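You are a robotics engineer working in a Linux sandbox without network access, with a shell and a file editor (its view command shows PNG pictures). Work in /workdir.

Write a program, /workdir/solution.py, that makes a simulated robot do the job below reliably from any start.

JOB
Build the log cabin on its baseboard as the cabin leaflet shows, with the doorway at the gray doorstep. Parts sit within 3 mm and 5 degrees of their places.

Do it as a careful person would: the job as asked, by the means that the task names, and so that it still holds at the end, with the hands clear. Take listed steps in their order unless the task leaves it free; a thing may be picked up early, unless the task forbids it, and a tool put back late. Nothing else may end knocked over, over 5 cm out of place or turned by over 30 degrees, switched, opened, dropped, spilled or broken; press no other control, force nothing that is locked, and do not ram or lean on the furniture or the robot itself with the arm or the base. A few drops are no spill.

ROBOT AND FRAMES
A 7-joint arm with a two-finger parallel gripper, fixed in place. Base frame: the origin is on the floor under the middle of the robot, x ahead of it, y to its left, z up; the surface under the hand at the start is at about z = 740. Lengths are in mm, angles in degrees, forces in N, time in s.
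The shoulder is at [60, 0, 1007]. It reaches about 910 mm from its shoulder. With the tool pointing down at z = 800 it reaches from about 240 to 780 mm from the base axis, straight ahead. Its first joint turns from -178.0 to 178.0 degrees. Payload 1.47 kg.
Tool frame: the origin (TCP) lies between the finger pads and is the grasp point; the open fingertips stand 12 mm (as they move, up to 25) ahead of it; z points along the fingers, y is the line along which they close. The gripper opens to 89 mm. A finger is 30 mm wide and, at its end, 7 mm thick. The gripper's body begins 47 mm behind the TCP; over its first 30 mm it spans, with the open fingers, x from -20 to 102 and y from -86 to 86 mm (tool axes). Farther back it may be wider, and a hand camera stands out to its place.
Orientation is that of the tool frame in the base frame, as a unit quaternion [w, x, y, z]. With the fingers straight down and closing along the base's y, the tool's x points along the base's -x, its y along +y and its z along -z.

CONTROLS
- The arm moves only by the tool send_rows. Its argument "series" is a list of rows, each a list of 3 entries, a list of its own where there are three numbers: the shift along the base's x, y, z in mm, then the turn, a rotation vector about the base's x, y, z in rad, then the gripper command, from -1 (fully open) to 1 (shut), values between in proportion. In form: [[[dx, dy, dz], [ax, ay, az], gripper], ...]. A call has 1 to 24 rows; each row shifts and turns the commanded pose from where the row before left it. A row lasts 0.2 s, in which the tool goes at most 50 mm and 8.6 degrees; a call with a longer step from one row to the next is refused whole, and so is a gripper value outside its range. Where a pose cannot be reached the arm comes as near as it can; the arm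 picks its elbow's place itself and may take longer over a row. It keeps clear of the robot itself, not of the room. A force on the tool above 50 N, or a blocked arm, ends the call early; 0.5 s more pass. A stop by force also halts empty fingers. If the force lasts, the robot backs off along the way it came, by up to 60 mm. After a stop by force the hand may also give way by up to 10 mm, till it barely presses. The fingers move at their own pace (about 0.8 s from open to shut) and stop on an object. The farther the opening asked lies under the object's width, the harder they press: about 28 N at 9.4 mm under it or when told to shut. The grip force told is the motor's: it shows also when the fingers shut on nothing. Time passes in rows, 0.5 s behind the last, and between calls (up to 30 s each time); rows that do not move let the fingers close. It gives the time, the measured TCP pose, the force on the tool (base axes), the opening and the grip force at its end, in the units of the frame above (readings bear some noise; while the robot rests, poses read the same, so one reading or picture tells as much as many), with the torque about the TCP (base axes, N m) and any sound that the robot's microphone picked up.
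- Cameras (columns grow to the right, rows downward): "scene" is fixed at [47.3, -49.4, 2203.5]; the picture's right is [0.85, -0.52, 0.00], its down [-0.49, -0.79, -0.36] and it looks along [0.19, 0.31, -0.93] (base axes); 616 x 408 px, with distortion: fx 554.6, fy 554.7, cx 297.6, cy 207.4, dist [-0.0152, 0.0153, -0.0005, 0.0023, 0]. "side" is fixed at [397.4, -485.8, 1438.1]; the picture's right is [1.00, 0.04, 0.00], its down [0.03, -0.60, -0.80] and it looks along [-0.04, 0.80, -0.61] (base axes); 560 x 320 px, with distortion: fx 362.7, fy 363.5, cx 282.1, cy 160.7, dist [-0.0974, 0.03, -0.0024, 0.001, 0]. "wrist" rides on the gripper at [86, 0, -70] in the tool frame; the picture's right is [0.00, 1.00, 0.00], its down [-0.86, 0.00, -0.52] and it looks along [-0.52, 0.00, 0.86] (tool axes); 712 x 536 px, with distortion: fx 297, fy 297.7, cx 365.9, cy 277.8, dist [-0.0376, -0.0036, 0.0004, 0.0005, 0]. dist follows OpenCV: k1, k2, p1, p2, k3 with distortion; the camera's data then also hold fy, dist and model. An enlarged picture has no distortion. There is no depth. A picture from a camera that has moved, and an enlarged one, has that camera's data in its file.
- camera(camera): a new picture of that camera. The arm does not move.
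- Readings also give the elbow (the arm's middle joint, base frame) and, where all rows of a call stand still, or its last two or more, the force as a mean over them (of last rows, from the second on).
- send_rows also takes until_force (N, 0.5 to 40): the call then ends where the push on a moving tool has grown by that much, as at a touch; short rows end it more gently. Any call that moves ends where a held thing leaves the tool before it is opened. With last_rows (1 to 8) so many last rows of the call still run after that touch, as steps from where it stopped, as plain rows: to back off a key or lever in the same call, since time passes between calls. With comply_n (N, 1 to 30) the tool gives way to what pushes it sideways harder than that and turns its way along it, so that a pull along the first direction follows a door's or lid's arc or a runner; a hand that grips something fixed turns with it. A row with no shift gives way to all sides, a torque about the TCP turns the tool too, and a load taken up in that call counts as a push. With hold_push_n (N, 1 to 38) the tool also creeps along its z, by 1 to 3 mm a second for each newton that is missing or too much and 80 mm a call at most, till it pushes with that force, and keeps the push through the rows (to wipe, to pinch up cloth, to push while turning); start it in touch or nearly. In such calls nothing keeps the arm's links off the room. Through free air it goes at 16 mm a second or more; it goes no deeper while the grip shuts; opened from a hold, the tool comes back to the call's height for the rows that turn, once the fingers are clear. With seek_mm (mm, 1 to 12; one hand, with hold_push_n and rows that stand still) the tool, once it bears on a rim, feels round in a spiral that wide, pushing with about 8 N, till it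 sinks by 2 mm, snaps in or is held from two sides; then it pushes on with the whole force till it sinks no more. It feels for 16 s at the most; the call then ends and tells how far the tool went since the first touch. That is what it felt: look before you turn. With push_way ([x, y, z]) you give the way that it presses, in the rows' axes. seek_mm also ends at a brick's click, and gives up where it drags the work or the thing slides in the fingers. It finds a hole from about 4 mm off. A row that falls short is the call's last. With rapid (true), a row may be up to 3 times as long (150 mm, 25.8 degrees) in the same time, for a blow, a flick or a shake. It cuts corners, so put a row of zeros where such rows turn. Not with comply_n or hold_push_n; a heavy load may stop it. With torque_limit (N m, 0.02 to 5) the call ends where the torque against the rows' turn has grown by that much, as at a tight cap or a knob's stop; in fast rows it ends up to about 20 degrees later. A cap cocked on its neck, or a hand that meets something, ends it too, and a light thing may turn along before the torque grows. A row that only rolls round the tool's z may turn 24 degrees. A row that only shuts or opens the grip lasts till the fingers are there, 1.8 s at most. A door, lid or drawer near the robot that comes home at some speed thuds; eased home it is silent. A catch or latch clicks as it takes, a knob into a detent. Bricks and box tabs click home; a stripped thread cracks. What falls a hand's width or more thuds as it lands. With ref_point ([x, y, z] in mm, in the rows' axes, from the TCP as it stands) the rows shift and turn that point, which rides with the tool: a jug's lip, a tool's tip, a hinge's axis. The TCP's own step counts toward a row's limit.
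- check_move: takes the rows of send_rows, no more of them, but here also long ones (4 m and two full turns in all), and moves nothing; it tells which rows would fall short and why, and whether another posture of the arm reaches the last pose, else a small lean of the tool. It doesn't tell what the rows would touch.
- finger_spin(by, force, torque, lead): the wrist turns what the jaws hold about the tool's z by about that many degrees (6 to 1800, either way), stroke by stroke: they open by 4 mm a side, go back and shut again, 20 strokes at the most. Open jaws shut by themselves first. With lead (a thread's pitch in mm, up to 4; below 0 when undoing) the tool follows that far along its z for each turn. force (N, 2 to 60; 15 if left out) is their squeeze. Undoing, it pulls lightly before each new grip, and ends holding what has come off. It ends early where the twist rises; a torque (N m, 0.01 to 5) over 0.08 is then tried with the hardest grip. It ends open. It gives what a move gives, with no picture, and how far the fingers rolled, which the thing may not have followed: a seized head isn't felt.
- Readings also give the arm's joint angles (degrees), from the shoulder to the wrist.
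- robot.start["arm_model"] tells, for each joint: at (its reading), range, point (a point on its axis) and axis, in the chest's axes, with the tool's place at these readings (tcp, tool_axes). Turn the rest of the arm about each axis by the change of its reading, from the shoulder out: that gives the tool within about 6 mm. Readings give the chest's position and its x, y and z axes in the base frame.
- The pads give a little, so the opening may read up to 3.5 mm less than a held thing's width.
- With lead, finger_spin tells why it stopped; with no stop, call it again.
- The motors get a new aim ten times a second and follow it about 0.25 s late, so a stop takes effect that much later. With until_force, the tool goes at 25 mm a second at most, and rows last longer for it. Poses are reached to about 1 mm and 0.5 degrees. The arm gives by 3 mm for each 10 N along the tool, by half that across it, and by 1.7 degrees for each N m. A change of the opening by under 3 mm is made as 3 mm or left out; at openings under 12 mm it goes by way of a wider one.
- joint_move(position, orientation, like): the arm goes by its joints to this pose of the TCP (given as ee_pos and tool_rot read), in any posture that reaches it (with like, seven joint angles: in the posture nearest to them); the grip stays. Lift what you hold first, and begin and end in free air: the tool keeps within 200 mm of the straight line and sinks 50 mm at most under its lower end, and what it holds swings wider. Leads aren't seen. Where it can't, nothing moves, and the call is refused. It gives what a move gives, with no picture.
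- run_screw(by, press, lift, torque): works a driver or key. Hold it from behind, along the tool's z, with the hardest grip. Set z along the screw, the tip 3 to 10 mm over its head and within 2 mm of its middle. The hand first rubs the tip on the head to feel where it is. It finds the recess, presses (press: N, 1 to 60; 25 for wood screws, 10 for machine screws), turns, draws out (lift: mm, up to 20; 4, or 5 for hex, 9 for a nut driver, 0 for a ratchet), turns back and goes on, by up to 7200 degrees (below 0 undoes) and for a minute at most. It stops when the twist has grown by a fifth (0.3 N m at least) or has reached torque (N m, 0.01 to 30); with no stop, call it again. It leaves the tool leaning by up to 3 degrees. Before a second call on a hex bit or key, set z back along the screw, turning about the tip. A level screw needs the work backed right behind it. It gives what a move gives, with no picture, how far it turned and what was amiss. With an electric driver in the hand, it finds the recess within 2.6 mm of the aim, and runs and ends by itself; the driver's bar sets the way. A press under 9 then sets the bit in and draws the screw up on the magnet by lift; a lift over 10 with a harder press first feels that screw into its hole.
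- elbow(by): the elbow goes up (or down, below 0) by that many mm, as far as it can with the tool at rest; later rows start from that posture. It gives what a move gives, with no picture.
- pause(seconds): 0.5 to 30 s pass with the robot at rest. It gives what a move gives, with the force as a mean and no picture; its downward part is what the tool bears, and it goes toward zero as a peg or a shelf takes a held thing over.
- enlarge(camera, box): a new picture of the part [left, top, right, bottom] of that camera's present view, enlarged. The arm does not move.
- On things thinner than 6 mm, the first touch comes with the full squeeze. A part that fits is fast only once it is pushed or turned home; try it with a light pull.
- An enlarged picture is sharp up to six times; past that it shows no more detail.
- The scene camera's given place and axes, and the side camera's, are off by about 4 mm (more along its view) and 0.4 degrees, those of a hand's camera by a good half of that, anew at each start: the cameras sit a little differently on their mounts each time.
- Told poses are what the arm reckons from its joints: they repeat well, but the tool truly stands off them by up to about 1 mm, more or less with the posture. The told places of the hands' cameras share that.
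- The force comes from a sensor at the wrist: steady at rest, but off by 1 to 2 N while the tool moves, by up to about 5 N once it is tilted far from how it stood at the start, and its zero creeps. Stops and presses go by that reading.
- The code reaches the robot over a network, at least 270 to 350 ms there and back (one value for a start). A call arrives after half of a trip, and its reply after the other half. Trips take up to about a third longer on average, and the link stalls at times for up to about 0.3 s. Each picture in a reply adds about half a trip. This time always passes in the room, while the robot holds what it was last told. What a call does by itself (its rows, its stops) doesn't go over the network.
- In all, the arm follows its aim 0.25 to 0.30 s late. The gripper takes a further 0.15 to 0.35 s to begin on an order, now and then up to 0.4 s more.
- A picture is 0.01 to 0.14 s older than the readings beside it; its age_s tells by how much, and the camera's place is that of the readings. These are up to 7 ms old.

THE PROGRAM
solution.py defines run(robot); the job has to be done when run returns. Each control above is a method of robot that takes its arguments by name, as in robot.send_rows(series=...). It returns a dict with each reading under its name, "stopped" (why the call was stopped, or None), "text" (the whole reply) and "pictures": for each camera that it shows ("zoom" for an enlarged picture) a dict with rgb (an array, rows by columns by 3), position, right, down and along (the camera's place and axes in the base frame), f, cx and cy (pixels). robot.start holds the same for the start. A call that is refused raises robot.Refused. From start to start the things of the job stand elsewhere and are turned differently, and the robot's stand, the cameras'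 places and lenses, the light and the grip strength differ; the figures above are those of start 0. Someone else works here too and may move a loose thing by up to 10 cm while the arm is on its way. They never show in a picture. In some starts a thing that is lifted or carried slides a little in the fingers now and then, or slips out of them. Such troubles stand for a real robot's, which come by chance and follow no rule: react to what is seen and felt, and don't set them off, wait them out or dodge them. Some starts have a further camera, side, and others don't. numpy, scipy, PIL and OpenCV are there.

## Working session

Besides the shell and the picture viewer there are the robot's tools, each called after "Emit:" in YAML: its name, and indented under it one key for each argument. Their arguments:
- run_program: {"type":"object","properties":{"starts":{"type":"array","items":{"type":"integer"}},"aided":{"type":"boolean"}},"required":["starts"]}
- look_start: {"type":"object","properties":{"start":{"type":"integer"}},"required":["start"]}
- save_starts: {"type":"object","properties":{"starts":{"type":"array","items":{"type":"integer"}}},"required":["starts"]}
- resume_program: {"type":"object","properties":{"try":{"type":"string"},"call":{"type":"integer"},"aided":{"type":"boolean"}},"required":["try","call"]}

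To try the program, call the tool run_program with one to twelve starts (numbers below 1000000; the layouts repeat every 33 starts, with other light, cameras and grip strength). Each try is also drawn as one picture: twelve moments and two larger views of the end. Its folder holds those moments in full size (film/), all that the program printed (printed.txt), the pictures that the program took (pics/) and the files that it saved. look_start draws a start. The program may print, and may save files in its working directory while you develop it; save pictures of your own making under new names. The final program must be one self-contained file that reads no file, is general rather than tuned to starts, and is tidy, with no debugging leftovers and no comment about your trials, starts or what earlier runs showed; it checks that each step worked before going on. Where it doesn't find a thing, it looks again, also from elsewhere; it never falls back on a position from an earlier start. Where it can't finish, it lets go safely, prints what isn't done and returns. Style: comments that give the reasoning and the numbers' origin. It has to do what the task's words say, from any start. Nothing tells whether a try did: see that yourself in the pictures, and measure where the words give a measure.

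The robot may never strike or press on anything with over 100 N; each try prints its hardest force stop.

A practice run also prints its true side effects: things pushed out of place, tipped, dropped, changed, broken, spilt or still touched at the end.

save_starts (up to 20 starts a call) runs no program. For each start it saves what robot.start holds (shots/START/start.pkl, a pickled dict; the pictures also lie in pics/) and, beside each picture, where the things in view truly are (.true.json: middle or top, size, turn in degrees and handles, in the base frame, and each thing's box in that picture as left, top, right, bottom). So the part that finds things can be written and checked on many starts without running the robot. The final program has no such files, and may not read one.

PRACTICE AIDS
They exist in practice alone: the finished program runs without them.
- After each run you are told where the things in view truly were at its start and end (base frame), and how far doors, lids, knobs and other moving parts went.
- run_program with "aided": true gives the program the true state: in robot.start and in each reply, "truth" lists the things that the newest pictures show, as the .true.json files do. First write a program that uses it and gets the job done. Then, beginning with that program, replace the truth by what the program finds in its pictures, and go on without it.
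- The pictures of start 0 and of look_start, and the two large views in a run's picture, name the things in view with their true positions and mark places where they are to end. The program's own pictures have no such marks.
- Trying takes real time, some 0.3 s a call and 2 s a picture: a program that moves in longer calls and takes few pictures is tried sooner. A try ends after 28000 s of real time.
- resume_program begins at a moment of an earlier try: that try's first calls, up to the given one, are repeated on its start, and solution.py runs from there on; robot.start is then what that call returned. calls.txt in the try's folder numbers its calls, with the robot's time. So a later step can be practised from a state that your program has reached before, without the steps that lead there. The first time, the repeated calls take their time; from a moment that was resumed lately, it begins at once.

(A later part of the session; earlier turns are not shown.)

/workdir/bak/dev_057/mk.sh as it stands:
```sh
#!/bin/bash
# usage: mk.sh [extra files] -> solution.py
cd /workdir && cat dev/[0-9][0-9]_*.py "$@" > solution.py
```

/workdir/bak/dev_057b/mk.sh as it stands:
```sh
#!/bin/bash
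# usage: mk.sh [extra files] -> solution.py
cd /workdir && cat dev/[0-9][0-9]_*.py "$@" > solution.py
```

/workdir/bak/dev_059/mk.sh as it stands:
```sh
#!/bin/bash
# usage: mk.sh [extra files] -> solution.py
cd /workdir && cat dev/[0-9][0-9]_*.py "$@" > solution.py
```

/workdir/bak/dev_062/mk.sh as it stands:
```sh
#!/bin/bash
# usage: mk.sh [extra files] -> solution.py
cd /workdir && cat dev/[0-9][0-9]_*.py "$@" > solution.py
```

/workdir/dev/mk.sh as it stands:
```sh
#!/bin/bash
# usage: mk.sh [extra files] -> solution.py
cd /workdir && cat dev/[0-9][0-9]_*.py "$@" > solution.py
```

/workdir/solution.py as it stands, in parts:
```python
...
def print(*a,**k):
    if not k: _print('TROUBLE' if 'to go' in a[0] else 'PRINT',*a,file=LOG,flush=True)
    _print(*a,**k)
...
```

```bash
cd /workdir; cat dev/20_shapes.py dev/25_seats.py
```

```text
# ---------------------------------------------------------------- the parts
# All sizes were measured in enlarged pictures of the parts. A part's x runs
# along it and its z points up when it stands as in the cabin.

LOG_W, LOG_H = 14.4, 19.5          # section of a log
LOG_ROUND = 3.4                    # radius of the section's corners
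CHAMFER = 0.8                      # on the ends and on the notches' shoulders
NOTCH_W, NOTCH_D = 15.8, LOG_H / 4
BAY_X, BAY_Y = 76.0, 38.0          # the walls' middles on the baseboard
BASE_H = 21.2                      # the baseboard's thickness
GABLE_L, GABLE_W, GABLE_H = 134.0, 14.4, 51.2
EAVE_X, EAVE_Z = 58.3, 17.3        # the corner where a gable's slope meets its lip
SLOPE = 30.0
BOARD_H = 9.0                      # the two boards on which the parts are laid out
RAIL_H, RAIL_X = 8.0, 65.0         # the two square rails under the slats, and where they cross them
SLAT_L, SLAT_W, SLAT_H = 200.0, 32.6, 6.0


class Shape:
    """A rigid thing made of convex pieces, each given as (paint, corners)."""

    def __init__(self, pieces):
        self.paints = [paint for paint, _ in pieces]
        self.corners = [np.array(c, float) for _, c in pieces]
        self.points = np.vstack(self.corners)
        self.low, self.high = self.points.min(0), self.points.max(0)
        hulls = [ConvexHull(c) for c in self.corners]
        self.planes = [np.unique(h.equations.round(5), axis=0) for h in hulls]
        # For keeping clear of it, pieces that lie in one row count as one solid.
        lanes = {}
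        for paint, corners in zip(self.paints, self.corners):
            lanes.setdefault((paint, round(corners[:, 1].mean())), []).extend(corners)
        self.solids = [np.unique(ConvexHull(c).equations.round(5), axis=0) for c in lanes.values()]
        rows = [row for k, hull in enumerate(hulls) for row in self._edge_samples(k, hull)]
        self.at, self.tangent, self.side_a, self.side_b, self.span, self.piece = (
            np.array(column) for column in zip(*rows))

    def contains(self, points):
        return np.any([(points @ planes[:, :3].T + planes[:, 3]).max(1) < 0
                       for planes in self.planes], axis=0)

    def core(self):
        """Points that fill the shape, one for each 8 cubic mm."""
        lines = [np.arange(a + 1 + (b - a) % 2 / 2, b, 2.0) for a, b in zip(self.low, self.high)]
        points = np.stack(np.meshgrid(*lines), -1).reshape(-1, 3)
        return points[self.contains(points)]

    @property
    def weight(self):
        """The middle of its weight."""
        return self.core.mean(0)

    def _edge_samples(self, k, hull, step=2.5):
        for face, (corners, neighbours) in enumerate(zip(hull.simplices, hull.neighbors)):
            for opposite, other in enumerate(neighbours):
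                a, b = hull.equations[face, :3], hull.equations[other, :3]
                if other < face or a @ b > 0.9999:
                    continue
                p, q = hull.points[np.delete(corners, opposite)]
                length = np.linalg.norm(q - p)
                count = max(1, round(length / step))
                for point in p + np.outer((np.arange(count) + 0.5) / count, q - p):
                    # Where two pieces of one paint join, the picture shows no edge.
                    if not any((planes[:, :3] @ point + planes[:, 3]).max() < 0.02
                               for j, planes in enumerate(self.planes)
                               if j != k and self.paints[j] == self.paints[k]):
                        yield point, (q - p) / length, a, b, length / count, k


def box(x0, x1, y0, y1, z0, z1):
    return list(itertools.product((x0, x1), (y0, y1), (z0, z1)))


def log_section(inset=0.0):
    arc = np.radians([0, 30, 60, 90])
    return [(sy * (LOG_W / 2 - LOG_ROUND + (LOG_ROUND - inset) * math.cos(a)),
             sz * (LOG_H / 2 - LOG_ROUND + (LOG_ROUND - inset) * math.sin(a)))
            for sy in (-1, 1) for sz in (-1, 1) for a in arc]


def log_pieces(length, notches, y=0.0, sill=False):
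    """A log; a sill is a log's upper half."""
    floor = 0.0 if sill else -LOG_H
    cuts = [-length / 2] + [n + s * NOTCH_W / 2 for n in notches for s in (-1, 1)] + [length / 2]
    pieces = [[(x, y + sy, max(sz, floor))
               for x, inset in ((a, CHAMFER), (a + CHAMFER, 0), (b - CHAMFER, 0), (b, CHAMFER))
               for sy, sz in log_section(inset)] for a, b in zip(cuts[::2], cuts[1::2])]
    neck = NOTCH_W / 2 + CHAMFER
    pieces += [box(n - neck, n + neck, y - LOG_W / 2, y + LOG_W / 2, max(-NOTCH_D, floor), NOTCH_D)
               for n in notches]
    return [("log", corners) for corners in pieces]


def gable_pieces():
    """The origin lies half a log's height over the foot, as for the logs."""
    inner, outer, end = BAY_Y - NOTCH_W / 2, BAY_Y + NOTCH_W / 2, GABLE_L / 2
    outlines = [[(-EAVE_X, NOTCH_D), (EAVE_X, NOTCH_D), (EAVE_X, EAVE_Z), (0, GABLE_H),
                 (-EAVE_X, EAVE_Z)], [(-inner, 0), (inner, 0), (inner, NOTCH_D), (-inner, NOTCH_D)]]
    for s in (-1, 1):
        lip = [(EAVE_X, 0), (end, 0), (end, 19.4), (61.3, 22.0), (EAVE_X, EAVE_Z)]
        foot = [(outer, 0), (EAVE_X, 0), (EAVE_X, NOTCH_D), (outer, NOTCH_D)]
        outlines += [[(s * x, z) for x, z in outline] for outline in (lip, foot)]
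    return [("gable", [(x, s * GABLE_W / 2, z - LOG_H / 2) for x, z in outline for s in (-1, 1)])
            for outline in outlines]


SHAPES = {
    "long": Shape(log_pieces(190.0, (-BAY_X, BAY_X))),
    "end": Shape(log_pieces(114.0, (-BAY_Y, BAY_Y))),
    "door": Shape(log_pieces(75.0, (18.5,))),        # its notch is at the +x end
    "gable": Shape(gable_pieces()),
    "slat": Shape([("slat", box(-SLAT_L / 2, SLAT_L / 2, -SLAT_W / 2, SLAT_W / 2,
                                -SLAT_H / 2, SLAT_H / 2))]),
    # The rails' stretch under one slat; the slats are laid out 57 mm apart.
    "rails": Shape([("board", box(-29, 29, y - RAIL_H / 2, y + RAIL_H / 2, 0, RAIL_H))
                    for y in (-RAIL_X, RAIL_X)]),
    "board": Shape([("board", box(-145, 145, -159.5, 159.5, 0, BOARD_H))]),
    # The baseboard's origin lies between its two sills; the doorstep is toward -y.
    "base": Shape([("base", box(-121.8, 121.8, -91.8, 75.6, -BASE_H, -1.5)
                    + box(-118.8, 118.8, -88.8, 72.6, -BASE_H, 0)),
                   ("step", box(-21.2, 21.2, -71.2, -48.8, 0, 5.7))]
                  + log_pieces(190.0, (-BAY_X, BAY_X), -BAY_Y, sill=True)
                  + log_pieces(190.0, (-BAY_X, BAY_X), BAY_Y, sill=True)),
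}
NAMES = {"long": "long log", "end": "end log", "door": "doorway log", "gable": "gable",
         "slat": "roof slat"}


class Body:
    """A thing of some kind and its pose in the base frame."""

    def __init__(self, kind, T, shape=None):
        self.kind, self.shape, self.T = kind, shape or SHAPES[kind], T
        self.aloft = False         # in the hand it casts no shadow on its own outline
        self.match = 0.0           # share of its outline that the last fit found in the pictures
        self.spill = 0.0           # share of it beyond which the pictures still show its paint
        self.seat = None           # its place in the cabin, once it is built in
        self.drift = np.zeros(3)   # how far it was seen off that, in the baseboard's axes
        self.error = 0.0           # the same, as a share of the tolerance

    @property
    def T(self):
        return self._T

    @T.setter
    def T(self, T):
        self._T, self.points = T, carry(T, self.shape.points)
        self.low, self.high = self.points.min(0), self.points.max(0)

    @property
    def name(self):
        return NAMES[self.kind]

    @property
    def middle(self):
        return carry(self.T, (self.shape.low + self.shape.high) / 2)

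    @property
    def size(self):
        return self.shape.high - self.shape.low

    @property
    def resting(self):
        """The quarter turns about x that bring the body's z nearest to upright."""
        return max((turn(x=angle) for angle in (0, 90, 180, 270)), key=lambda Q: (self.T @ Q)[2, 2])

    @property
    def upright(self):
        return abs(self.resting[2, 2]) > 0.5

    def laid_on(self, height):
        """The pose in which it would lie here as now, but flat on ground of that height."""
        lying = self.T @ self.resting
        under = carry(inv(self.resting), self.shape.points)[:, 2].min()
        return (shift(*lying[:2, 3], height - under) @ turn(z=heading(lying[:3, 0]))
                @ inv(self.resting))

    def near(self, other, gap):
        """A rough test: may the two be within that gap?"""
        spans = np.linalg.norm(self.size) + np.linalg.norm(other.size)
        return np.linalg.norm(self.middle - other.middle) < spans / 2 + gap

    def overlap(self, other):
        """The volume that the two bodies would have to share."""
        return 8.0 * other.shape.contains(carry(inv(other.T) @ self.T, self.shape.core)).sum()

    def distance(self, points):
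        """How far each point lies outside the body, at the least; below 0 inside."""
        local = carry(inv(self.T), points)
        found = np.maximum(local - self.shape.high, self.shape.low - local).max(-1)
        close = found < 25
        found[close] = np.min([(local[close] @ planes[:, :3].T + planes[:, 3]).max(-1, initial=-99)
                               for planes in self.shape.solids], axis=0)
        return found

    def hits(self, eye, targets, short=0.3):
        """For each target, the piece (or -1) that the sight line meets `short` mm before it."""
        back = inv(self.T)
        eye, targets = carry(back, eye), carry(back, targets)
        rays = targets - eye
        ends = 1 - short / np.linalg.norm(rays, axis=1)
        first, found = ends.copy(), np.full(len(targets), -1)
        with np.errstate(divide="ignore", invalid="ignore"):
            cuts = (np.array([self.shape.low, self.shape.high])[:, None] - eye) / rays
            near = np.flatnonzero(cuts.min(0).max(1) < np.minimum(cuts.max(0).min(1), ends))
            for k, planes in enumerate(self.shape.planes if len(near) else ()):
                # The pieces are shrunk a little, or an edge would hide itself.
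                gap = planes[:, :3] @ eye + planes[:, 3] + 0.08
                rate = rays[near] @ planes[:, :3].T
                cut = -gap / rate
                enter = np.where(rate < 0, cut, 0).max(1)
                leave = np.where(rate >= 0, cut, np.inf).min(1)
                met = (enter < leave) & (enter < first[near])
                first[near[met]], found[near[met]] = enter[met], k
        return found



# ---------------------------------------------------------------- the cabin

HALF_TURNS = [np.eye(4), turn(x=180), turn(z=180), turn(y=180)]
# The turns that leave a part alike.
TWINS = {"long": HALF_TURNS, "end": HALF_TURNS, "slat": HALF_TURNS,
         "door": HALF_TURNS[:2], "gable": HALF_TURNS[::2]}


class Seat:
    """A part's place in the cabin, as a pose in the baseboard's frame."""

    def __init__(self, name, kind, T, over=2.0):
        self.name, self.kind, self.T = name, kind, T
        self.entries = [T]         # the poses in which the part may be let go
        if kind == "slat":
            # Square to the back slope the hand would be out of reach, and its lower finger would
            # land on the slat below. So a slat is let go less steep than the roof and a little over
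            # it, and then slides down to its stop. The farther off the cabin stands, the less steep
            # it has to be. It must not come down on top of the stop, so it starts up the slope by
            # what its lower edge drifts: 0.6 mm for each mm of the fall, 1/3 mm for each degree.
            edge = shift(y=SLAT_W / 2, z=-SLAT_H / 2)
            self.entries = [T @ shift(0, 0.8 + 0.6 * over + less / 3, over) @ edge @ turn(x=-less)
                            @ inv(edge) for less in (7, 10, 13, 17, 21, 26, 31, 36)]


def leaflet_seats():
    """The cabin leaflet's steps 2 to 10. Each course lies half a log over the one before."""
    seats = []
    for course in range(1, 8):
        z = course * LOG_H / 2
        sides = (("left", -1), ("right", 1))
        if course % 2:
            kind = "end" if course < 7 else "gable"
            parts = [(side, kind, shift(s * BAY_X, 0, z) @ turn(z=90)) for side, s in sides]
        else:
            parts = [("back", "long", shift(0, BAY_Y, z))]
            parts += [("front", "long", shift(0, -BAY_Y, z))] if course == 6 else [
                (side, "door", shift(s * (BAY_X - 18.5), -BAY_Y, z) @ turn(z=90 - s * 90))
                for side, s in sides]
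        seats += [Seat(f"{side} {NAMES[kind]} of course {course}", kind, T)
                  for side, kind, T in parts]
    eave = shift(0, -EAVE_X, 3 * LOG_H + EAVE_Z) @ turn(x=SLOPE)
    for k, row in enumerate(("lower", "upper")):
        for side, yaw in (("back", 180), ("front", 0)):
            T = turn(z=yaw) @ eave @ shift(y=(k + 0.5) * SLAT_W, z=SLAT_H / 2)
            # At the last slat the upper finger has to open over the slat across the ridge.
            over = 5.0 if (row, side) == ("upper", "front") else 2.0
            seats.append(Seat(f"{row} {side} roof slat", "slat", T, over))
    return seats


SEATS = leaflet_seats()
```

```bash
cd /workdir; cat dev/30_vision.py
```

```text
# ---------------------------------------------------------------- pictures

# The hand's camera in the tool frame, as the robot's data give it.
EYE = frame(np.c_[[0, 1, 0], unit([-0.856, 0, -0.517]), unit([-0.517, 0, 0.856])],
            [85.8, 0.0, -70.7])
# Paints as ranges of (ln R/G, ln B/G), which shading hardly changes: from the
# lit to the shaded look, read off pictures that were balanced on the baseboard.
PAINTS = {
    "log": ((0.40, -0.45), (0.70, -0.65)),
    "gable": ((0.26, -0.72), (0.56, -0.88)),
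    "slat": ((-0.30, -0.18), (-0.90, -0.62)),
    "base": ((-0.26, -0.57), (-0.36, -0.85)),
    "step": ((-0.03, -0.03), (0.0, 0.0)),
    "board": ((0.06, -0.20), (0.13, -0.36)),
    "table": ((-0.20, 0.14), (-0.45, 0.32)),
}
TABLE_TINT = np.array([-0.25, 0.18])


def tint(rgb):
    """The 4 grey levels that are added keep the grain of dark pixels small."""
    logs = np.log(np.maximum(rgb, 0) + 4.0)
    return logs[..., [0, 2]] - logs[..., 1:2]


def likeness(paint, tints, spread=0.2):
    a, b = np.array(PAINTS[paint], np.float32)
    along = np.clip((tints - a) @ (b - a) / ((b - a) @ (b - a)), 0, 1)
    return np.exp(-((tints - a - along[..., None] * (b - a)) ** 2).sum(-1) / spread ** 2)


def colour_cast(views):
    """The table is the bluest thing in the room, which tells how a camera shifts all tints."""
    rgb = np.vstack([view.rgb[::3, ::3].reshape(-1, 3) for view in views])
    tints = tint(rgb[(rgb.max(1) > 60) & (rgb.max(1) < 250)])
    blue = tints[:, 1] - tints[:, 0]
    return np.median(tints[blue > np.percentile(blue, 99) - 0.15], axis=0) - TABLE_TINT


def tip_ahead(opening):
    """The fingertips' lead over the TCP: on 55 mm links they swing from 12 (open) to 25 mm."""
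    return math.sqrt(55.0 ** 2 - (opening / 2 - 9.0) ** 2) - 30.0


class View:
    """A picture without distortion, and the camera that took it."""

    def __init__(self, picture, opening=None, mount=np.eye(4), cast=np.zeros(2)):
        self.f, self.centre = picture["f"], np.array([picture["cx"], picture["cy"]])
        rgb = np.asarray(picture["rgb"], np.float32)
        self.known = np.ones(rgb.shape[:2], np.float32)
        if picture.get("dist") is not None:
            told = np.array([[self.f, 0, self.centre[0]], [0, picture["fy"], self.centre[1]],
                             [0, 0, 1]])
            ideal = told.copy()
            ideal[1, 1] = self.f
            rgb, self.known = (cv2.undistort(image, told, np.array(picture["dist"], float),
                                             None, ideal) for image in (rgb, self.known))
        self.rgb = cv2.GaussianBlur(rgb, (0, 0), 0.7)
        axes = Rotation.from_matrix(np.c_[picture["right"], picture["down"], picture["along"]])
        self.told = frame(axes.as_matrix(), picture["position"])
        self.T = self.told @ mount
        self.cast = cast
        self.opening = opening     # None for a fixed camera

    @property
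    def eye(self):
        return self.T[:3, 3]

    @property
    def tool(self):
        return self.told @ inv(EYE)

    def project(self, points):
        local = carry(inv(self.T), points)
        depth = local[..., 2].clip(1.0)
        return self.centre + self.f * local[..., :2] / depth[..., None], depth

    def sees(self, points, margin=4):
        """Which points lie in the picture and aren't behind the fingers."""
        pixels, depth = self.project(points)
        size = np.array(self.rgb.shape[1::-1])
        seen = (depth > 20) & ((pixels > margin) & (pixels < size - 1 - margin)).all(-1)
        if self.opening is not None:
            eye, local = carry(inv(self.tool), self.eye), carry(inv(self.tool), points)
            reach = np.minimum(1, (tip_ahead(self.opening) + 3 - eye[2])
                               / (local[..., 2] - eye[2]).clip(1e-3))
            seen &= eye[0] + reach * (local[..., 0] - eye[0]) > 20
        return seen

    def covered(self, bodies, spare=1.5, paints=tuple(PAINTS)):
        """A mask of the pixels that the bodies' pieces in those paints fill, with mm to spare."""
        mask = np.zeros(self.known.shape, np.uint8)
        for body in bodies:
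            for paint, corners in zip(body.shape.paints, body.shape.corners):
                pixels, depth = self.project(carry(body.T, corners))
                if paint in paints and depth.min() > 20:
                    outline = cv2.convexHull(pixels.round().astype(np.int32))
                    cv2.fillConvexPoly(mask, outline, 1)
                    rim = 1 + int(2 * spare * self.f / depth.min())
                    cv2.polylines(mask, [outline], True, 1, rim)
        return mask

    def sample(self, pixels, image=None):
        return cv2.remap(self.rgb if image is None else image, pixels.astype(np.float32), None,
                         cv2.INTER_LINEAR, borderMode=cv2.BORDER_REPLICATE)


class Edges:
    """A body's visible edge points in a view, each with the picture's edges across it."""

    def __init__(self, body, view, others, reach):
        shape, R = body.shape, body.T[:3, :3]
        at, a, b = carry(body.T, shape.at), shape.side_a @ R.T, shape.side_b @ R.T
        sight = unit(at - view.eye)
        swap = ((a - b) * sight).sum(1) > 0
        a, b = np.where(swap[:, None], b, a), np.where(swap[:, None], a, b)
        face_a, face_b = -(a * sight).sum(1), -(b * sight).sum(1)
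        outline = (face_a > 0) & (face_b <= 0)
        # The light comes from above: a crease shows where its faces rise differently.
        crease = (face_b > 0.15) & ((a * b).sum(1) < 0.75) & (abs(a[:, 2] - b[:, 2]) > 0.4)
        keep = np.flatnonzero((outline | crease) & view.sees(at))
        for other in others:
            keep = keep[other.hits(view.eye, at[keep]) < 0]
        self.view, self.at, self.span = view, at[keep], shape.span[keep]
        self.count = len(keep)
        if not self.count:
            return
        a, b, sight, outline, face_a = a[keep], b[keep], sight[keep], outline[keep], face_a[keep]
        tangent = shape.tangent[keep] @ R.T
        self.span = self.span * np.linalg.norm(np.cross(tangent, sight), axis=1)
        # `across` is square to the edge and to the sight line, and leads away from face a.
        self.across = unit(np.cross(tangent, sight))
        over_a = np.cross(tangent, a)
        over_a *= -np.sign((over_a * b).sum(1, keepdims=True))
        self.across *= -np.sign((self.across * over_a).sum(1, keepdims=True) + 1e-9)
        paints = np.array(shape.paints)[shape.piece[keep]]
        alike = ~outline
        for other in others:
            behind = other.hits(view.eye, self.at + self.across + 300 * sight)
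            alike |= (behind >= 0) & (np.array(other.shape.paints)[behind] == paints)
        brighter = np.where(outline, 0, np.sign(a[:, 2] - b[:, 2]))
        shaded = outline & (a[:, 2] < 0.1) & (face_a > 0.12)
        self._search(reach, paints, alike, brighter, shaded)
        self.sure = ~alike
        # The foot of a steep face runs into its own shadow, so it is a poor measure.
        self.worth = self.span * np.where(shaded, 1.0 if body.aloft else 0.15, 1.0)

    def _search(self, reach, paints, alike, brighter, shaded):
        view = self.view
        pixels, depth = view.project(self.at)
        self.grain = depth / view.f                              # mm for a pixel
        pitch = max(np.median(self.grain), 0.2)
        way = view.project(self.at + pitch * self.across)[0] - pixels
        n = int(reach / pitch) + 6
        steps = np.arange(-n, n + 1)
        line = pixels[:, None] + steps[None, :, None] * way[:, None]
        aside = way[:, None, ::-1] * [1.5, -1.5]
        rgb = sum(view.sample(line + k * aside) for k in (-1, 0, 1)) / 3
        rise = np.linalg.norm(rgb[:, 2:] - rgb[:, :-2], axis=2)
        before, peak, after = rise[:, 2:-4], rise[:, 3:-3], rise[:, 4:-2]
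        self.offsets = pitch * (steps[4:-4] + np.clip(
            0.5 * (after - before) / np.maximum(2 * peak - before - after, 1e-3), -0.5, 0.5))
        inner = (rgb[:, 1:-7] + rgb[:, 2:-6]) / 2
        outer = (rgb[:, 6:-2] + rgb[:, 7:-1]) / 2
        contrast = np.linalg.norm(np.log((inner + 15) / (outer + 15)), axis=2)
        step_down = (inner - outer).sum(2) > 0
        dark = np.clip((48 - inner.max(2)) / 22, 0, 1)
        like_in, like_out = np.zeros((2,) + peak.shape)
        for paint in set(paints):
            rows = paints == paint
            like_in[rows] = likeness(paint, tint(inner[rows]) - view.cast)
            like_out[rows] = likeness(paint, tint(outer[rows]) - view.cast)
        self.beyond = like_out[:, -1]
        # An outline has the part's paint inside and another outside. A steep
        # face may be nearly black, and is darker than the ground behind it.
        trust = np.where(shaded[:, None], np.maximum(like_in, dark) * np.where(step_down, 0.2, 1),
                         np.maximum(like_in, 0.25 * dark)) * (1 - 0.9 * like_out)
        order = np.where(brighter[:, None] == 0, 0.3, 0.6 * (step_down == (brighter[:, None] > 0)))
        trust = np.where(alike[:, None], order * np.maximum(like_in, like_out), trust)
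        self.weights = (trust * contrast ** 2 / (contrast ** 2 + 0.25 ** 2)
                        * ((peak > before) & (peak >= after) & (peak > 3)))

    def pull(self, moved, width):
        """Mean offset and weight of the picture's edges near points that have `moved` across."""
        width = np.maximum(width, 0.7 * self.grain)[:, None]
        gaps = self.offsets - moved[:, None]
        near = self.weights * np.exp(-0.5 * (gaps / width) ** 2)
        total = near.sum(1)
        return (near * gaps).sum(1) / (total + 1e-9), total / (total + 0.15)


def fit(bodies, views, slack, others=(), reach=(6, 3, 1.5), about=None, mount_slack=None):
    """Moves the bodies as one until their edges lie on the pictures' edges.

    slack: how far (mm and degrees, in the frame `about`) they are expected to be off.
    With mount_slack the camera's seat on the hand is fitted too, and returned.
    Sets each body's match and spill.
    """
    about = bodies[0].T.copy() if about is None else about
    starts, seats = [b.T for b in bodies], [v.T for v in views]
    everything = list(bodies) + [b for b in others if b not in bodies
                                 and any(b.near(own, 40) for own in bodies)]
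    stiffness = np.r_[slack, np.full(6, 1e-6) if mount_slack is None else mount_slack] ** -2.0
    change = np.zeros(12)
    for limit in reach:
        seen = [(b, Edges(b, v, everything, limit)) for b in bodies for v in views]
        seen = [(b, e) for b, e in seen if e.count]
        here = about @ untwist(change[:6])
        slopes = [np.c_[_slopes(e, here), -_slopes(e, e.view.T)] for _, e in seen]
        step = np.zeros(12)
        for width in limit * np.array([0.6, 0.45, 0.35, 0.25, 0.18, 0.18]):
            normal, side = np.diag(stiffness), -stiffness * (change + step)
            for (_, e), slope in zip(seen, slopes):
                gap, weight = e.pull(slope @ step, width)
                # Neighbouring points err alike: 8 mm of edge count as one measurement.
                weight = weight * e.worth / 8 / (0.15 ** 2 + (0.4 * e.grain) ** 2)
                normal, side = normal + (slope.T * weight) @ slope, side + slope.T @ (weight * gap)
            step += np.linalg.solve(normal, side)
        change += step
        for body, start in zip(bodies, starts):
            body.T = about @ untwist(change[:6]) @ inv(about) @ start
        for view, seat in zip(views, seats):
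            view.T = seat @ untwist(change[6:])
    for body in bodies:
        found, spilt, total = 0.0, 0.0, 15.0       # a scrap of outline proves little
        for (owner, e), slope in zip(seen, slopes):
            if owner is body:
                found += (e.pull(slope @ step, 0.4)[1] * e.span)[e.sure].sum()
                spilt += (e.beyond * e.span)[e.sure].sum()
                total += e.span[e.sure].sum()
        body.match, body.spill = found / total, spilt / total
    return untwist(change[6:])


def fit_along(body, views, slack, others, about):
    """Fits a part that may have slid far along itself, which its long edges wouldn't show."""
    start, tries = body.T, []
    for slide in (0, -7, 7, -14, 14, -21, 21, -28, 28):
        body.T = start @ shift(x=slide)
        fit([body], views, slack, others, (5, 2.5, 1.2), about)
        tries.append((body.match - 0.001 * abs(slide), body.T))
    body.match, body.T = max(tries, key=lambda pair: pair[0])


def _slopes(edges, T):
    """How far each point moves across its edge for 1 mm or 1 degree of a twist in frame T."""
    moment = np.radians(np.cross(edges.at - T[:3, 3], edges.across))
    return np.c_[edges.across @ T[:3, :3], moment @ T[:3, :3]]
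```

```bash
cd /workdir; cat dev/35_world.py
```

```text
# ---------------------------------------------------------------- the table and what lies on it

TABLE = np.array([1280.0, 596.0])  # its sides, measured in the pictures
TABLE_Z = 740.0                    # as the task tells it; a touch makes it exact later
LEAFLET_LEAN = 30.0                # the leaflets lean back by 33 degrees or more
WOOD = ("log", "gable")
CELL = 4.0                         # of the lattice in which fallen parts are sought
SLIDING = [4, 4, 0.01, 0.01, 0.01, 3]      # the slack of a thing that only slides on the ground


def disc(cells):
    return cv2.getStructuringElement(cv2.MORPH_ELLIPSE, (int(cells) | 1,) * 2)


def blobs(mask, least):
    """The connected parts of a mask that have at least so many cells, largest first."""
    count, labels, stats, _ = cv2.connectedComponentsWithStats(mask.astype(np.uint8))
    order = sorted(range(1, count), key=lambda k: -stats[k, cv2.CC_STAT_AREA])
    return [labels == k for k in order if stats[k, cv2.CC_STAT_AREA] >= least]


class Grid:
    """A level raster of points around the origin of T, on which pictures are laid flat."""

    def __init__(self, T, half_x, half_y, cell):
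        x, y = np.meshgrid(np.arange(-half_x, half_x, cell), np.arange(-half_y, half_y, cell))
        self.T, self.cell = T, cell
        self.points = carry(T, np.stack([x, y, 0 * x], -1))

    def share(self, views, paints, hiding=(), spread=0.2):
        """How much each cell looks like one of the paints: a mean of the views, NaN if unseen."""
        total, count = np.zeros((2,) + self.points.shape[:2])
        for view in views:
            pixels = view.project(self.points)[0]
            seen = view.sees(self.points) & (view.sample(pixels, view.covered(hiding)) == 0)
            rgb = view.sample(pixels)[seen]
            tints = tint(rgb) - view.cast
            total[seen] += np.max([likeness(paint, tints, spread) for paint in paints], axis=0)
            count[seen] += 1
        return total / np.where(count > 0, count, np.nan)

    def footprint(self, bodies, spare=0.0):
        mask = np.zeros(self.points.shape[:2], np.uint8)
        back = inv(self.T)
        for body in bodies:
            cells = (carry(back, body.points) - carry(back, self.points[0, 0]))[:, :2] / self.cell
            cv2.fillConvexPoly(mask, cv2.convexHull(cells.round().astype(np.int32)), 1)
        return cv2.dilate(mask, disc(2 * spare / self.cell)) > 0

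    def rectangles(self, inside, around, sides, yaws):
        """Scores and frames, best first, of rectangles with one map in and another round them."""
        inner = (sides / self.cell).round().astype(int)
        outer, size = inner + 8, inside.shape[::-1]
        best, best_yaw = np.zeros((2,) + inside.shape)
        for yaw in yaws:
            M = cv2.getRotationMatrix2D(np.array(size) / 2, yaw, 1)
            sums = [cv2.boxFilter(cv2.warpAffine(image, M, size), -1, tuple(window),
                                  normalize=False, borderType=cv2.BORDER_CONSTANT)
                    for image, window in ((inside, inner), (around, outer), (around, inner))]
            score = sums[0] / inner.prod() + (sums[1] - sums[2]) / (outer.prod() - inner.prod())
            score = cv2.warpAffine(score, M, size, flags=cv2.WARP_INVERSE_MAP)
            best, best_yaw = np.maximum(best, score), np.where(score > best, yaw, best_yaw)
        while True:
            cell = np.unravel_index(best.argmax(), best.shape)
            yaw = heading(self.T[:3, 0]) + best_yaw[cell]
            yield best[cell], shift(*self.points[cell]) @ turn(z=yaw)
            best[np.linalg.norm(self.points - self.points[cell], axis=2) < min(sides) - 10] = 0


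def find_table(views):
    """The table's frame (x to the right, y away from the robot), or None."""
    grid = Grid(shift(z=TABLE_Z), 1400, 1400, 6.0)
    blue = (grid.share(views, ["table"], spread=0.14) > 0.8).astype(np.uint8)
    patches = blobs(cv2.morphologyEx(blue, cv2.MORPH_OPEN, disc(5)), 250)
    if not patches:
        return None
    cells = grid.points[np.any(patches, axis=0)]
    # The leaflets hide much of the back. The front edge is where most blue cells line up foremost.
    yaws = bearing(cells.mean(0)) + np.arange(-60, 60, 0.25)
    depths = np.array([cells @ level(yaw) for yaw in yaws])
    depths -= np.percentile(depths, 0.1, axis=1, keepdims=True)
    T = turn(z=yaws[np.clip(15 - depths, 0, 10).sum(1).argmax()] - 90)
    low, high = np.percentile(carry(inv(T), cells), [0.1, 99.9], axis=0)
    if (high - low)[0] < 0.7 * TABLE[0] or (high - low)[1] > 1.2 * TABLE[1]:
        return None
    return T @ shift((low[0] + high[0]) / 2, low[1] - 3 + TABLE[1] / 2, TABLE_Z)


def base_guesses(views, table):
    """The two poses of the baseboard that fit the best green rectangle."""
    grid = Grid(table @ shift(z=BASE_H), *TABLE / 2, 3.0)
    green = np.nan_to_num(grid.share(views, ["base"]))
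    slab = SHAPES["base"].corners[0]
    _, T = next(grid.rectangles(green, -green, np.ptp(slab, axis=0)[:2], np.arange(0.0, 180, 2)))
    return [T @ turn(z=yaw) @ shift(y=-slab[:, 1].mean()) for yaw in (0, 180)]


def find_base(views, table):
    tries = [Body("base", T) for T in base_guesses(views, table)]
    for body in tries:
        fit([body], views, [6, 6, 4, 0.1, 0.1, 3], reach=(8, 4, 2))
    best = max(tries, key=lambda body: body.match)
    return best if best.match > 0.4 else None


def lying_poses(kind, step):
    """The ways in which a part can rest, with x along it, on ground at z = 0 or by a step in it."""
    if kind == "slat":
        return [shift(z=SLAT_H / 2), shift(z=SLAT_H / 2 + RAIL_H)]
    if kind == "gable":
        # It stands, lies flat, or leans on something.
        return [shift(z=LOG_H / 2)] + [shift(y=-side * 4, z=z) @ turn(x=-side * tilt) for side in
                                       (-1, 1) for z, tilt in ((GABLE_W / 2, 90), (18, 60))]
    poses = [shift(z=LOG_H / 2), shift(z=LOG_W / 2) @ turn(x=90)]
    poses += [shift(z=LOG_H / 2) @ turn(x=roll) for roll in (-45, 45) if step]
    return poses + [turn(z=180) @ T for T in poses] if kind == "door" else poses


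def best_bars(share, cell, kinds):
    """For each kind, the score, cell and angle of the bar that fits best into a map."""
    size = int(np.hypot(*share.shape)) + 2
    found = {kind: (-1.0,) for kind in kinds}
    for angle in np.arange(0.0, 180.0, 3.0):
        M = cv2.getRotationMatrix2D((share.shape[1] / 2, share.shape[0] / 2), angle, 1)
        M[:, 2] += (size - np.array(share.shape[::-1])) / 2
        turned = cv2.warpAffine(share.astype(np.float32), M, (size, size))

        def mean(length, width, along=0.0, across=0.0):
            window = int(length / cell) | 1, int(width / cell) | 1
            blurred = cv2.blur(turned, window, borderType=cv2.BORDER_CONSTANT)
            return np.roll(blurred, (round(across / cell), round(along / cell)), (0, 1))

        for kind in kinds:
            length, width = (SHAPES[kind].high - SHAPES[kind].low)[:2]
            # The bar is full, also near both its ends, and the paint stops at its ends and sides.
            inside = np.minimum(*(mean(14, width - 4, s * (length / 2 - 9)) for s in (-1, 1)))
            beyond = np.maximum(*(mean(6, width - 4, s * (length / 2 + 8)) for s in (-1, 1)))
            beside = sum(mean(length, 4, 0, s * (width / 2 + 7)) for s in (-1, 1))
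            score = 0.6 * mean(length - 4, width - 2) + 0.4 * inside - 0.35 * beyond - 0.15 * beside
            spot = np.unravel_index(score.argmax(), score.shape)
            if score[spot] > found[kind][0]:
                found[kind] = score[spot], cv2.invertAffineTransform(M) @ [*spot[::-1], 1], angle
    return found


def likely_poses(cells, votes, shape):
    """Poses in which a part covers the most votes: of many random tries, the best ones breed.

    Pictures from above leave a tall heap of votes over and under a part, into which it would
    also fit on end. So each of its axes gets its turn as the most upright one.
    """
    seeds = np.flatnonzero(votes >= 2)
    random = np.random.default_rng(0)
    inner = random.choice(shape.core, 120)
    weights = votes.flat[seeds] ** 3
    for axis in range(3) if len(seeds) >= 20 else ():
        turns = Rotation.from_quat(random.normal(size=(12000, 4)))
        turns = turns[abs(turns.as_matrix()[:, 2]).argmax(1) == axis]
        turns = Rotation.concatenate([turns] * 3)
        places = (cells.reshape(-1, 3)[random.choice(seeds, len(turns), p=weights / weights.sum())]
                  - turns.apply(random.choice(inner, len(turns))))
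        for spread in 8 * 0.85 ** np.arange(14):
            points = places[:, None] + inner @ turns.as_matrix().transpose(0, 2, 1)
            index = np.moveaxis((points - cells[0, 0, 0]) / CELL, -1, 0)
            order = np.argsort(-map_coordinates(votes, index, order=1, cval=-3).mean(1))
            best = frame(turns[order[0]].as_matrix(), places[order[0]])
            parents = order[:150].repeat(20)
            noise = random.normal(0, spread, (len(parents), 6)) * [2, 0.6, 0.6, 1.5, 0.8, 0.8]
            places = places[parents] + turns[parents].apply(noise[:, :3])
            turns = turns[parents] * Rotation.from_rotvec(noise[:, 3:], degrees=True)
        yield best


class World:
    """What is known of the things on the table."""

    def __init__(self, views, table, base):
        self.table, self.base = table.copy(), base
        self.table[2, 3] = base.T[2, 3] - BASE_H
        self.placed, self.loose, self.rails = [], [], []
        self.misses = []                       # tool poses at which a grip has failed
        self.shoves = []                       # where a part lay, if it was dragged, and which way
        self.grid = Grid(self.table @ shift(z=4), *TABLE / 2 - 12, 3.0)
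        self.boards = self._find_boards(views, self.grid)
        self.lumps = self._find_lumps(views, self.grid)

    def _find_boards(self, views, grid):
        """A board is a pale rectangle of known size with the table's blue round it."""
        pale = np.nan_to_num(grid.share(views, ("board", "slat") + WOOD, spread=0.15))
        blue = np.nan_to_num(grid.share(views, ["table"]))
        pale[grid.footprint([self.base])] = -1
        boards = []
        sides = np.ptp(SHAPES["board"].points, axis=0)[:2]
        for score, T in grid.rectangles(pale - blue, blue, sides, np.arange(-20.0, 20.1, 2.0)):
            if score < 0.8:
                return boards
            boards.append(Body("board", shift(z=-4) @ T))
            fit(boards[-1:], views, SLIDING, [self.base], reach=(8, 4, 2))

    def _find_lumps(self, views, grid):
        """Whatever else hides the table: the leaflets and the cloth. They get a leaflet's slope."""
        other = (grid.share(views, ["table"], spread=0.14) < 0.15) & (grid.share(views, WOOD) < 0.4)
        other = (other & ~grid.footprint(self.boards + [self.base], 12)).astype(np.uint8)
        # Shadows are thin and go; the brown prints on a leaflet are holes and get filled.
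        other = cv2.morphologyEx(other, cv2.MORPH_OPEN, disc(3))
        for patch in blobs(other, 3000 / grid.cell ** 2):
            outlines = cv2.findContours(patch.astype(np.uint8), cv2.RETR_EXTERNAL,
                                        cv2.CHAIN_APPROX_SIMPLE)[0]
            cv2.drawContours(other, outlines, -1, 1, cv2.FILLED)
        other = cv2.morphologyEx(other, cv2.MORPH_CLOSE, disc(5))
        other = cv2.dilate(cv2.morphologyEx(other, cv2.MORPH_OPEN, disc(7)), disc(3))
        lumps = []
        for patch in blobs(other, 3000 / grid.cell ** 2):
            cells = carry(inv(self.table), grid.points[patch])[:, :2].astype(np.float32)
            rim = cv2.approxPolyDP(cv2.convexHull(cells), 4.0, True)[:, 0]
            if len(rim) > 2:
                corners = [(x, y + z * math.tan(math.radians(LEAFLET_LEAN)), z)
                           for x, y in rim for z in (0, 300)]
                lumps.append(Body("lump", self.table, Shape([("table", corners)])))
        return lumps

    @property
    def cabin(self):
        return [self.base] + self.placed

    @property
    def obstacles(self):
        return self.cabin + self.loose + self.lumps + self.rails

    @property
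    def vacant(self):
        return [seat for seat in SEATS if all(body.seat is not seat for body in self.placed)]

    @property
    def wanted(self):
        return collections.Counter(seat.kind for seat in self.vacant)

    @property
    def missing(self):
        return self.wanted - collections.Counter(body.kind for body in self.loose)

    @property
    def surplus(self):
        return collections.Counter(body.kind for body in self.loose) - self.wanted

    @property
    def cabin_lost(self):
        return self.base.match < 0.25

    @property
    def topmost(self):
        """The built-in parts that no other holds down."""
        return [body for body in self.placed if body.kind == "slat"
                or all(other.T[2, 3] < body.T[2, 3] + 1 for other in self.touching(body))]

    def touching(self, body):
        points = carry(body.T, body.shape.at)
        return [other for other in self.placed if other.distance(points).min() < 1]

    def drift_under(self, seat):
        """How far the parts that cross under a seat were seen to be off their own seats."""
        drifts = [body.drift for body in self.touching(Body(seat.kind, self.base.T @ seat.T))
                  if abs(seat.T[:3, 0] @ body.seat.T[:3, 0]) < 0.5]
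        return np.mean(drifts or [np.zeros(3)], axis=0)

    def move_cabin(self, T):
        """Puts the baseboard at T, with all that is built on it."""
        change = T @ inv(self.base.T)
        for body in self.cabin:
            body.T = change @ body.T

    def infer_rails(self):
        """The rails look like the board under them, but the slats on them tell their place."""
        for body in self.loose:
            ground = self.ground(body.middle[None])[0]
            if body.kind == "slat" and abs(body.low[2] - ground - RAIL_H) < 1:
                self.rails.append(Body("rails", shift(*body.middle[:2], ground)
                                       @ turn(z=heading(body.T[:3, 1]))))

    def tightened(self):
        """The same with the lumps 15 mm farther back, which uses up what they have to spare."""
        world = copy.copy(self)
        world.lumps = [Body("lump", lump.T @ shift(y=15), lump.shape) for lump in self.lumps]
        return world

    def unseat(self, body):
        self.placed.remove(body)
        self.loose.append(body)
        return body

    def on_base(self, body):
        slab = self.base.shape.corners[0]
        local = carry(inv(self.base.T), body.middle)[:2]
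        return ((local > slab.min(0)[:2]) & (local < slab.max(0)[:2])).all()

    def behind_cabin(self, point):
        x, y, _ = carry(inv(self.base.T), point)
        return abs(x) < self.base.shape.high[0] and 0 < y < 220

    @property
    def strays(self):
        """The loose parts on the baseboard, and needed ones behind it, which walls would hem in."""
        return [body for body in self.loose if self.on_base(body)
                or self.behind_cabin(body.middle) and body.kind not in self.surplus]

    def raised(self, body):
        """Does the part lie on others? A board's edge or a rail lifts it by 9 mm at most."""
        under = body.middle[2] - abs(body.resting[:3, 2]) @ body.size / 2
        return under > self.ground(body.middle[None])[0] + 11

    def inset(self, points):
        """How far the points stay within the table's edges."""
        return (TABLE / 2 - abs(carry(inv(self.table), points)[..., :2])).min()

    def ground(self, points):
        """The height of the table, a board or the baseboard under each point."""
        heights = np.full(len(points), self.table[2, 3])
        for body in self.boards + [self.base]:
            slab = body.shape.corners[0]
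            local = carry(inv(body.T), points)[:, :2]
            over = ((local > slab.min(0)[:2]) & (local < slab.max(0)[:2])).all(1)
            heights[over] = body.T[2, 3] + slab[:, 2].max()
        return heights

    def sunken(self, body):
        """The share of a part that would lie under the ground by more than a fit errs."""
        core = carry(body.T, body.shape.core)
        return (core[:, 2] < self.ground(core) - 2.5).mean()

    def clearance(self, points, skip=(), enough=15.0):
        """The least distance of the points from the table and all that is on it, up to `enough`."""
        low, high = points.min(0), points.max(0)
        least = min(enough, low[2] - self.table[2, 3])
        bodies = [body for body in self.boards + self.obstacles if body not in skip]
        lows, highs = np.array([(body.low, body.high) for body in bodies]).transpose(1, 0, 2)
        for k in np.flatnonzero(((low < highs + least) & (high > lows - least)).all(1)):
            if least < 0:
                break
            near = ((points > lows[k] - least) & (points < highs[k] + least)).all(1)
            least = bodies[k].distance(points[near]).min(initial=least)
        return least

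    def has_room(self, points, gap, but):
        """Are the points that far from all but the ground and that one part?"""
        return all(body.distance(points).min() > gap for body in self.obstacles
                   if body is not but and body.distance(points[:1])[0] < 250)

    def room_round(self, body):
        """How far the part's points are, on average, from the things that could hinder a grip."""
        points = carry(body.T, body.shape.at[::8])
        others = [other for other in self.obstacles if other is not body]
        return np.min([other.distance(points) for other in others], axis=0).clip(0, 60).mean()

    def discover(self, views, middle=None):
        """Adds the unknown parts that the views show, on the whole table or around a point."""
        # The pictures agree best at the height of the parts' tops.
        grid = Grid(self.table @ shift(z=16), *TABLE / 2 + 30, 2.0) if middle is None else \
            Grid(shift(*middle[:2], self.table[2, 3] + 16), 220, 220, 2.0)
        # Paint that runs out of the pictures could be taken for a shorter part.
        seen = np.any([view.sees(grid.points) for view in views], axis=0).astype(np.uint8)
        rim = cv2.erode(seen, disc(5), borderValue=0) == 0
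        new = []
        for paints in (("slat",), WOOD):
            kinds = [kind for kind in self.wanted if SHAPES[kind].paints[0] in paints]
            share = np.nan_to_num(grid.share(views, paints, self.placed + self.loose))
            share[grid.footprint(self.loose + self.placed, 3) | self._off_limits(grid)] = 0
            done = np.zeros(share.shape, bool)
            while kinds:
                patches = blobs((share > 0.45) & ~done, 450 / grid.cell ** 2)
                if not patches:
                    break
                whole = not rim[patches[0]].any()
                body = whole and self._explain(views, grid, share, patches[0], kinds)
                if body and self.admit(body):
                    new.append(body)
                    share[grid.footprint([body], 4)] = 0
                else:
                    done |= patches[0]
        return [body for body in new if body in self.loose]

    def admit(self, body):
        """Adds the part, unless it lies in the ground or in one that shows more of its outline."""
        # Two logs that run right through each other share 4000 cubic mm.
        inside = [other for other in self.loose + self.placed
                  if other.near(body, 0) and body.overlap(other) > 2000]
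        if self.sunken(body) > 0.3 or any(
                other in self.placed or other.match * other.size[0] > body.match * body.size[0]
                for other in inside):
            return False
        self.loose = [other for other in self.loose if other not in inside] + [body]
        return True

    def _off_limits(self, grid):
        """Cells with prints or sills, which have the parts' colours."""
        flat = grid.points.copy()
        flat[..., 2] = self.table[2, 3] + 20
        local = carry(inv(self.base.T), flat)
        sills = (abs(local[..., 0]) < 100) & (abs(abs(local[..., 1]) - BAY_Y) < 12)
        away = (abs(carry(inv(self.table), flat)[..., :2]) > TABLE / 2 + [-18, 60]).any(-1)
        return np.any([sills, away] + [lump.distance(flat) < 0 for lump in self.lumps], axis=0)

    def _explain(self, views, grid, share, patch, kinds):
        """The part that best explains a patch of paint, or None."""
        rows, columns = np.nonzero(patch)
        top, left = max(rows.min() - 10, 0), max(columns.min() - 10, 0)
        near = share * (cv2.dilate(patch.astype(np.uint8), disc(12 / grid.cell)) > 0)
        bars = best_bars(near[top:rows.max() + 10, left:columns.max() + 10], grid.cell, kinds)
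        good = max(0.25, max(bar[0] for bar in bars.values()) - 0.15)
        tries = []
        for kind, (score, cell, angle) in bars.items():
            if score < good:
                continue
            middle = grid.points[0, 0] + grid.T[:3, :2] @ (grid.cell * (cell + [left, top]))
            bar = shift(*middle[:2]) @ turn(z=heading(grid.T[:3, 0]) + angle)
            half = SHAPES[kind].high[0] - 5
            ends = self.ground(carry(bar, [[-half, 0, 0], [0, 0, 0], [half, 0, 0]]))
            if ends[1] < ends.max():                           # it leans over a board's edge
                bar = bar @ shift(z=ends[::2].mean()) @ turn(
                    y=math.degrees((ends[0] - ends[2]) / (2 * half)))
            else:
                bar = bar @ shift(z=ends[1])
            close = [view for view in views if view.sees(bar[:3, 3], 20)]
            step = np.ptp(self.ground(carry(bar, [[0, -16, 0], [0, 16, 0]]))) > 0
            for pose in lying_poses(kind, step):
                body = Body(kind, bar @ pose)
                flat = self.refit(body, close, reach=(8, 4, 2))
                # A short part, tilted, also fits a piece of a long one, but leaves paint over.
                covers = grid.footprint([body], 3)[patch].mean()
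                tries.append((body.match + 0.3 * score + 0.4 * covers + 0.08 * flat, body))
        best = max(tries, key=lambda item: item[0], default=(0, None))[1]
        return best if best and best.match > 0.4 else None

    def refit(self, body, views, reach=(4, 2, 1.5)):
        """Fits a part's pose. Tells whether it lies flat on the ground, and if so puts it there."""
        roll = {"gable": 15, "slat": 3}.get(body.kind, 0.3)   # a log's roll hardly shows
        others = self.cabin + self.loose
        fit([body], views, [5, 5, 5, roll, 6, 6], others, reach)
        lying = body.T @ body.resting
        under = self.ground(body.middle[None])[0]
        points = carry(body.laid_on(under), body.shape.points)
        if lying[2, 2] < 0.99 or abs(lying[2, 0]) > 0.06 or self.ground(points).max() > under:
            return False
        for height in (under, under + RAIL_H) if body.kind == "slat" else (under,):
            if abs(body.laid_on(height) - body.T)[2, 3] < 4:
                body.T, free = body.laid_on(height), body.match
                fit([body], views, SLIDING, others, reach[-2:], shift(*body.middle))
                # The arm's errors can put the height off by 2 mm, so the free fit counts too.
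                body.match = max(body.match, (body.match + free) / 2)
                return True
        return False

    def revise(self, views, middle):
        """Checks the parts that the views show in full, and adds new ones around a point."""
        for board in self.boards:
            fit([board], views, [3, 3, 0.01, 0.01, 0.01, 0.5], self.cabin + self.loose, (8, 4, 1.5))
        for body in list(self.loose):
            showing = [view for view in views if view.sees(body.points).all()]
            if len(showing) > 1:
                self.refit(body, showing)
                if body.match < 0.4:
                    self.loose.remove(body)
        return self.discover(views, middle)

    def relocate(self, views):
        """Finds the cabin anew, wherever it has been moved, in pictures of the whole table."""
        tries = []
        for T in [self.base.T] + base_guesses(views, self.table):
            self.move_cabin(T)
            fit(self.cabin, views, SLIDING, reach=(8, 4, 2))
            tries.append((self.base.match, self.base.T))
        # The old place wins a tie, as a roof may hide the doorstep that tells front from back.
        self.base.match, T = max(tries, key=lambda item: item[0] + 0.1 * (item is tries[0]))
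        self.move_cabin(T)

    def start_afresh(self, views):
        """Finds the cabin, the boards and the loose parts anew."""
        self.relocate(views)
        self.boards = max(self._find_boards(views, self.grid), self.boards, key=len)
        self.loose = []
        self.discover(views)

    def search(self, views, kind):
        """Adds a part that lies in any pose, as one that has fallen on the cabin or on others."""
        cells, votes = self._votes(views, SHAPES[kind].paints[0])
        tries = [Body(kind, self.table @ T) for T in likely_poses(cells, votes, SHAPES[kind])]
        for body in tries:
            close = [view for view in views if view.sees(body.middle, 20)]
            fit([body], close, [8, 8, 8, 12, 8, 8], self.cabin + self.loose, (8, 4, 2))
        for body in sorted(tries, key=lambda body: -body.match)[:2]:
            if self.confirm(body, [view for view in views if view.sees(body.middle, 20)]):
                return

    def confirm(self, body, views):
        """Fits a fallen part, whose roll or ends may have been mistaken; adds it if it shows."""
        along, across = body.T[:3, 0], unit(np.cross(UP, body.T[:3, 0]))
        weight = body.shape.weight
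        unrolled = frame(np.c_[along, across, np.cross(along, across)], carry(body.T, weight))
        starts = [unrolled @ turn(z=flip) @ turn(x=roll) @ shift(*-weight)
                  for roll in range(0, 360 if body.kind == "gable" else 180, 30)
                  for flip in ((0, 180) if body.kind == "door" else (0,))]
        others, tries = self.cabin + self.loose, []
        for body.T in [body.T] + starts:
            fit([body], views, [6, 6, 6, 10, 5, 5], others, (8, 4, 2))
            # A pose is unlikely if it runs into the ground or the cabin.
            shared = 8.0 * len(body.shape.core) * self.sunken(body) + sum(
                body.overlap(other) for other in self.cabin if other.near(body, 0))
            # A wrong roll can fit three of the four long edges in two pictures, but leaves paint
            # over. Where the pictures hardly tell, a part is likeliest to be upright, as it fell.
            tries.append((body.match - 2 * body.spill - 1e-4 * shared + 0.05 * body.T[2, 2] ** 2,
                          body.T))
        body.T = max(tries, key=lambda item: item[0])[1]
        fit_along(body, views, [5, 5, 5, 5, 5, 5], others, None)
        self.refit(body, views)
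        return body.match > 0.35 and self.admit(body)

    def _votes(self, views, paint):
        """Cells over the table, in its frame, and how much the pictures speak for a part in each.

        A picture votes for a cell where it shows the paint and no known thing explains that, and
        against it where it shows something else and no known thing may be hiding the cell.
        """
        cells = np.stack(np.meshgrid(np.arange(-TABLE[0] / 2, TABLE[0] / 2, CELL),
                                     np.arange(-TABLE[1] / 2 - 40, TABLE[1] / 4, CELL),
                                     np.arange(-CELL / 2, 170, CELL), indexing="ij"), -1)
        points = carry(self.table, cells.reshape(-1, 3))
        votes = np.zeros(len(points))
        known = self.cabin + self.loose
        for view in views:
            rgb = cv2.GaussianBlur(view.rgb, (0, 0), 1.0)
            tints = tint(rgb) - view.cast
            like = likeness(paint, tints) > 0.35
            unsure = like | (rgb.max(2) < 40) | (view.covered(known, 1.5, WOOD + ("slat",)) > 0)
            # The two woods can be told apart only in good light.
            alike = [other for other in WOOD if paint in WOOD and other != paint]
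            distinct = (rgb.max(2) > 60) & np.all([likeness(o, tints) < 0.2 for o in alike], axis=0)
            fresh = like & (view.covered(known, 2.5, [paint]) == 0) & (
                distinct | (view.covered(known, 2.5, alike) == 0))
            seen = view.sees(points)
            column, row = view.project(points[seen])[0].round().astype(int).T
            votes[seen] += np.where(fresh, 1.0, np.where(unsure, 0.0, -1.5))[row, column]
        hopeful = np.flatnonzero(votes > -1)
        for body in self.boards + self.obstacles:
            votes[hopeful[body.distance(points[hopeful]) < -1]] = -3
        votes[points[:, 2] < self.table[2, 3]] = -3
        return cells, votes.clip(-3).reshape(cells.shape[:3])
```

```bash
cd /workdir; cp -r dev bak/dev_063; dev/mk.sh; wc -l solution.py; awk 'length>100{print FILENAME": "FNR": "length}' solution.py; python3 -m pyflakes solution.py 2>&1 | head; python3 - <<'E'
import ast,re,collections
src=open('/workdir/solution.py').read()
t=ast.parse(src)
names=set()
for n in ast.walk(t):
    if isinstance(n,(ast.FunctionDef,ast.ClassDef)): names.add(n.name)
for n in t.body:
    if isinstance(n,ast.Assign):
        for x in n.targets:
            for y in ast.walk(x):
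                if isinstance(y,ast.Name): names.add(y.id)
    if isinstance(n,(ast.Import,ast.ImportFrom)):
        for a in n.names: names.add(a.asname or a.name)
print('once only:',[n for n in names if len(re.findall(r'\b'+n+r'\b',src))<2])
attrs=collections.Counter(n.attr for n in ast.walk(t) if isinstance(n,ast.Attribute) and isinstance(n.ctx,ast.Load))
print('attr never read:',{n.attr for n in ast.walk(t) if isinstance(n,ast.Attribute) and isinstance(n.ctx,ast.Store)}-set(attrs))
print(re.findall(r'.*(?:open\(|pickle|truth|debug|trial|earlier run|start \d).*',src))
print(len(re.findall(r'\n\n\n\n',src)),'triple blanks')
E
grep -n -B4 "^# ---------" solution.py | grep -c "^[0-9]*-$"
```

```text
2319 solution.py
python3.13: No module named pyflakes
once only: []
attr never read: set()
[]
1 triple blanks
20
```

```bash
cd /workdir; python3 - <<'E'
p='/workdir/dev/20_shapes.py'
s=open(p).read().rstrip('\n')+'\n\n\n'
open(p,'w').write(s)
E
dev/mk.sh; python3 -c "
import re;s=open('/workdir/solution.py').read();print(len(re.findall(r'\n\n\n\n',s)), repr(s[-80:]));compile(s,'x','exec')"; cp solution.py bak/final_063.py; md5sum solution.py
```

```text
1 'if faults else\n          "The cabin is built; each part was seen in its seat.")\n'
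16ceff59a9c7e03b36665d97c7644ea8  solution.py
```

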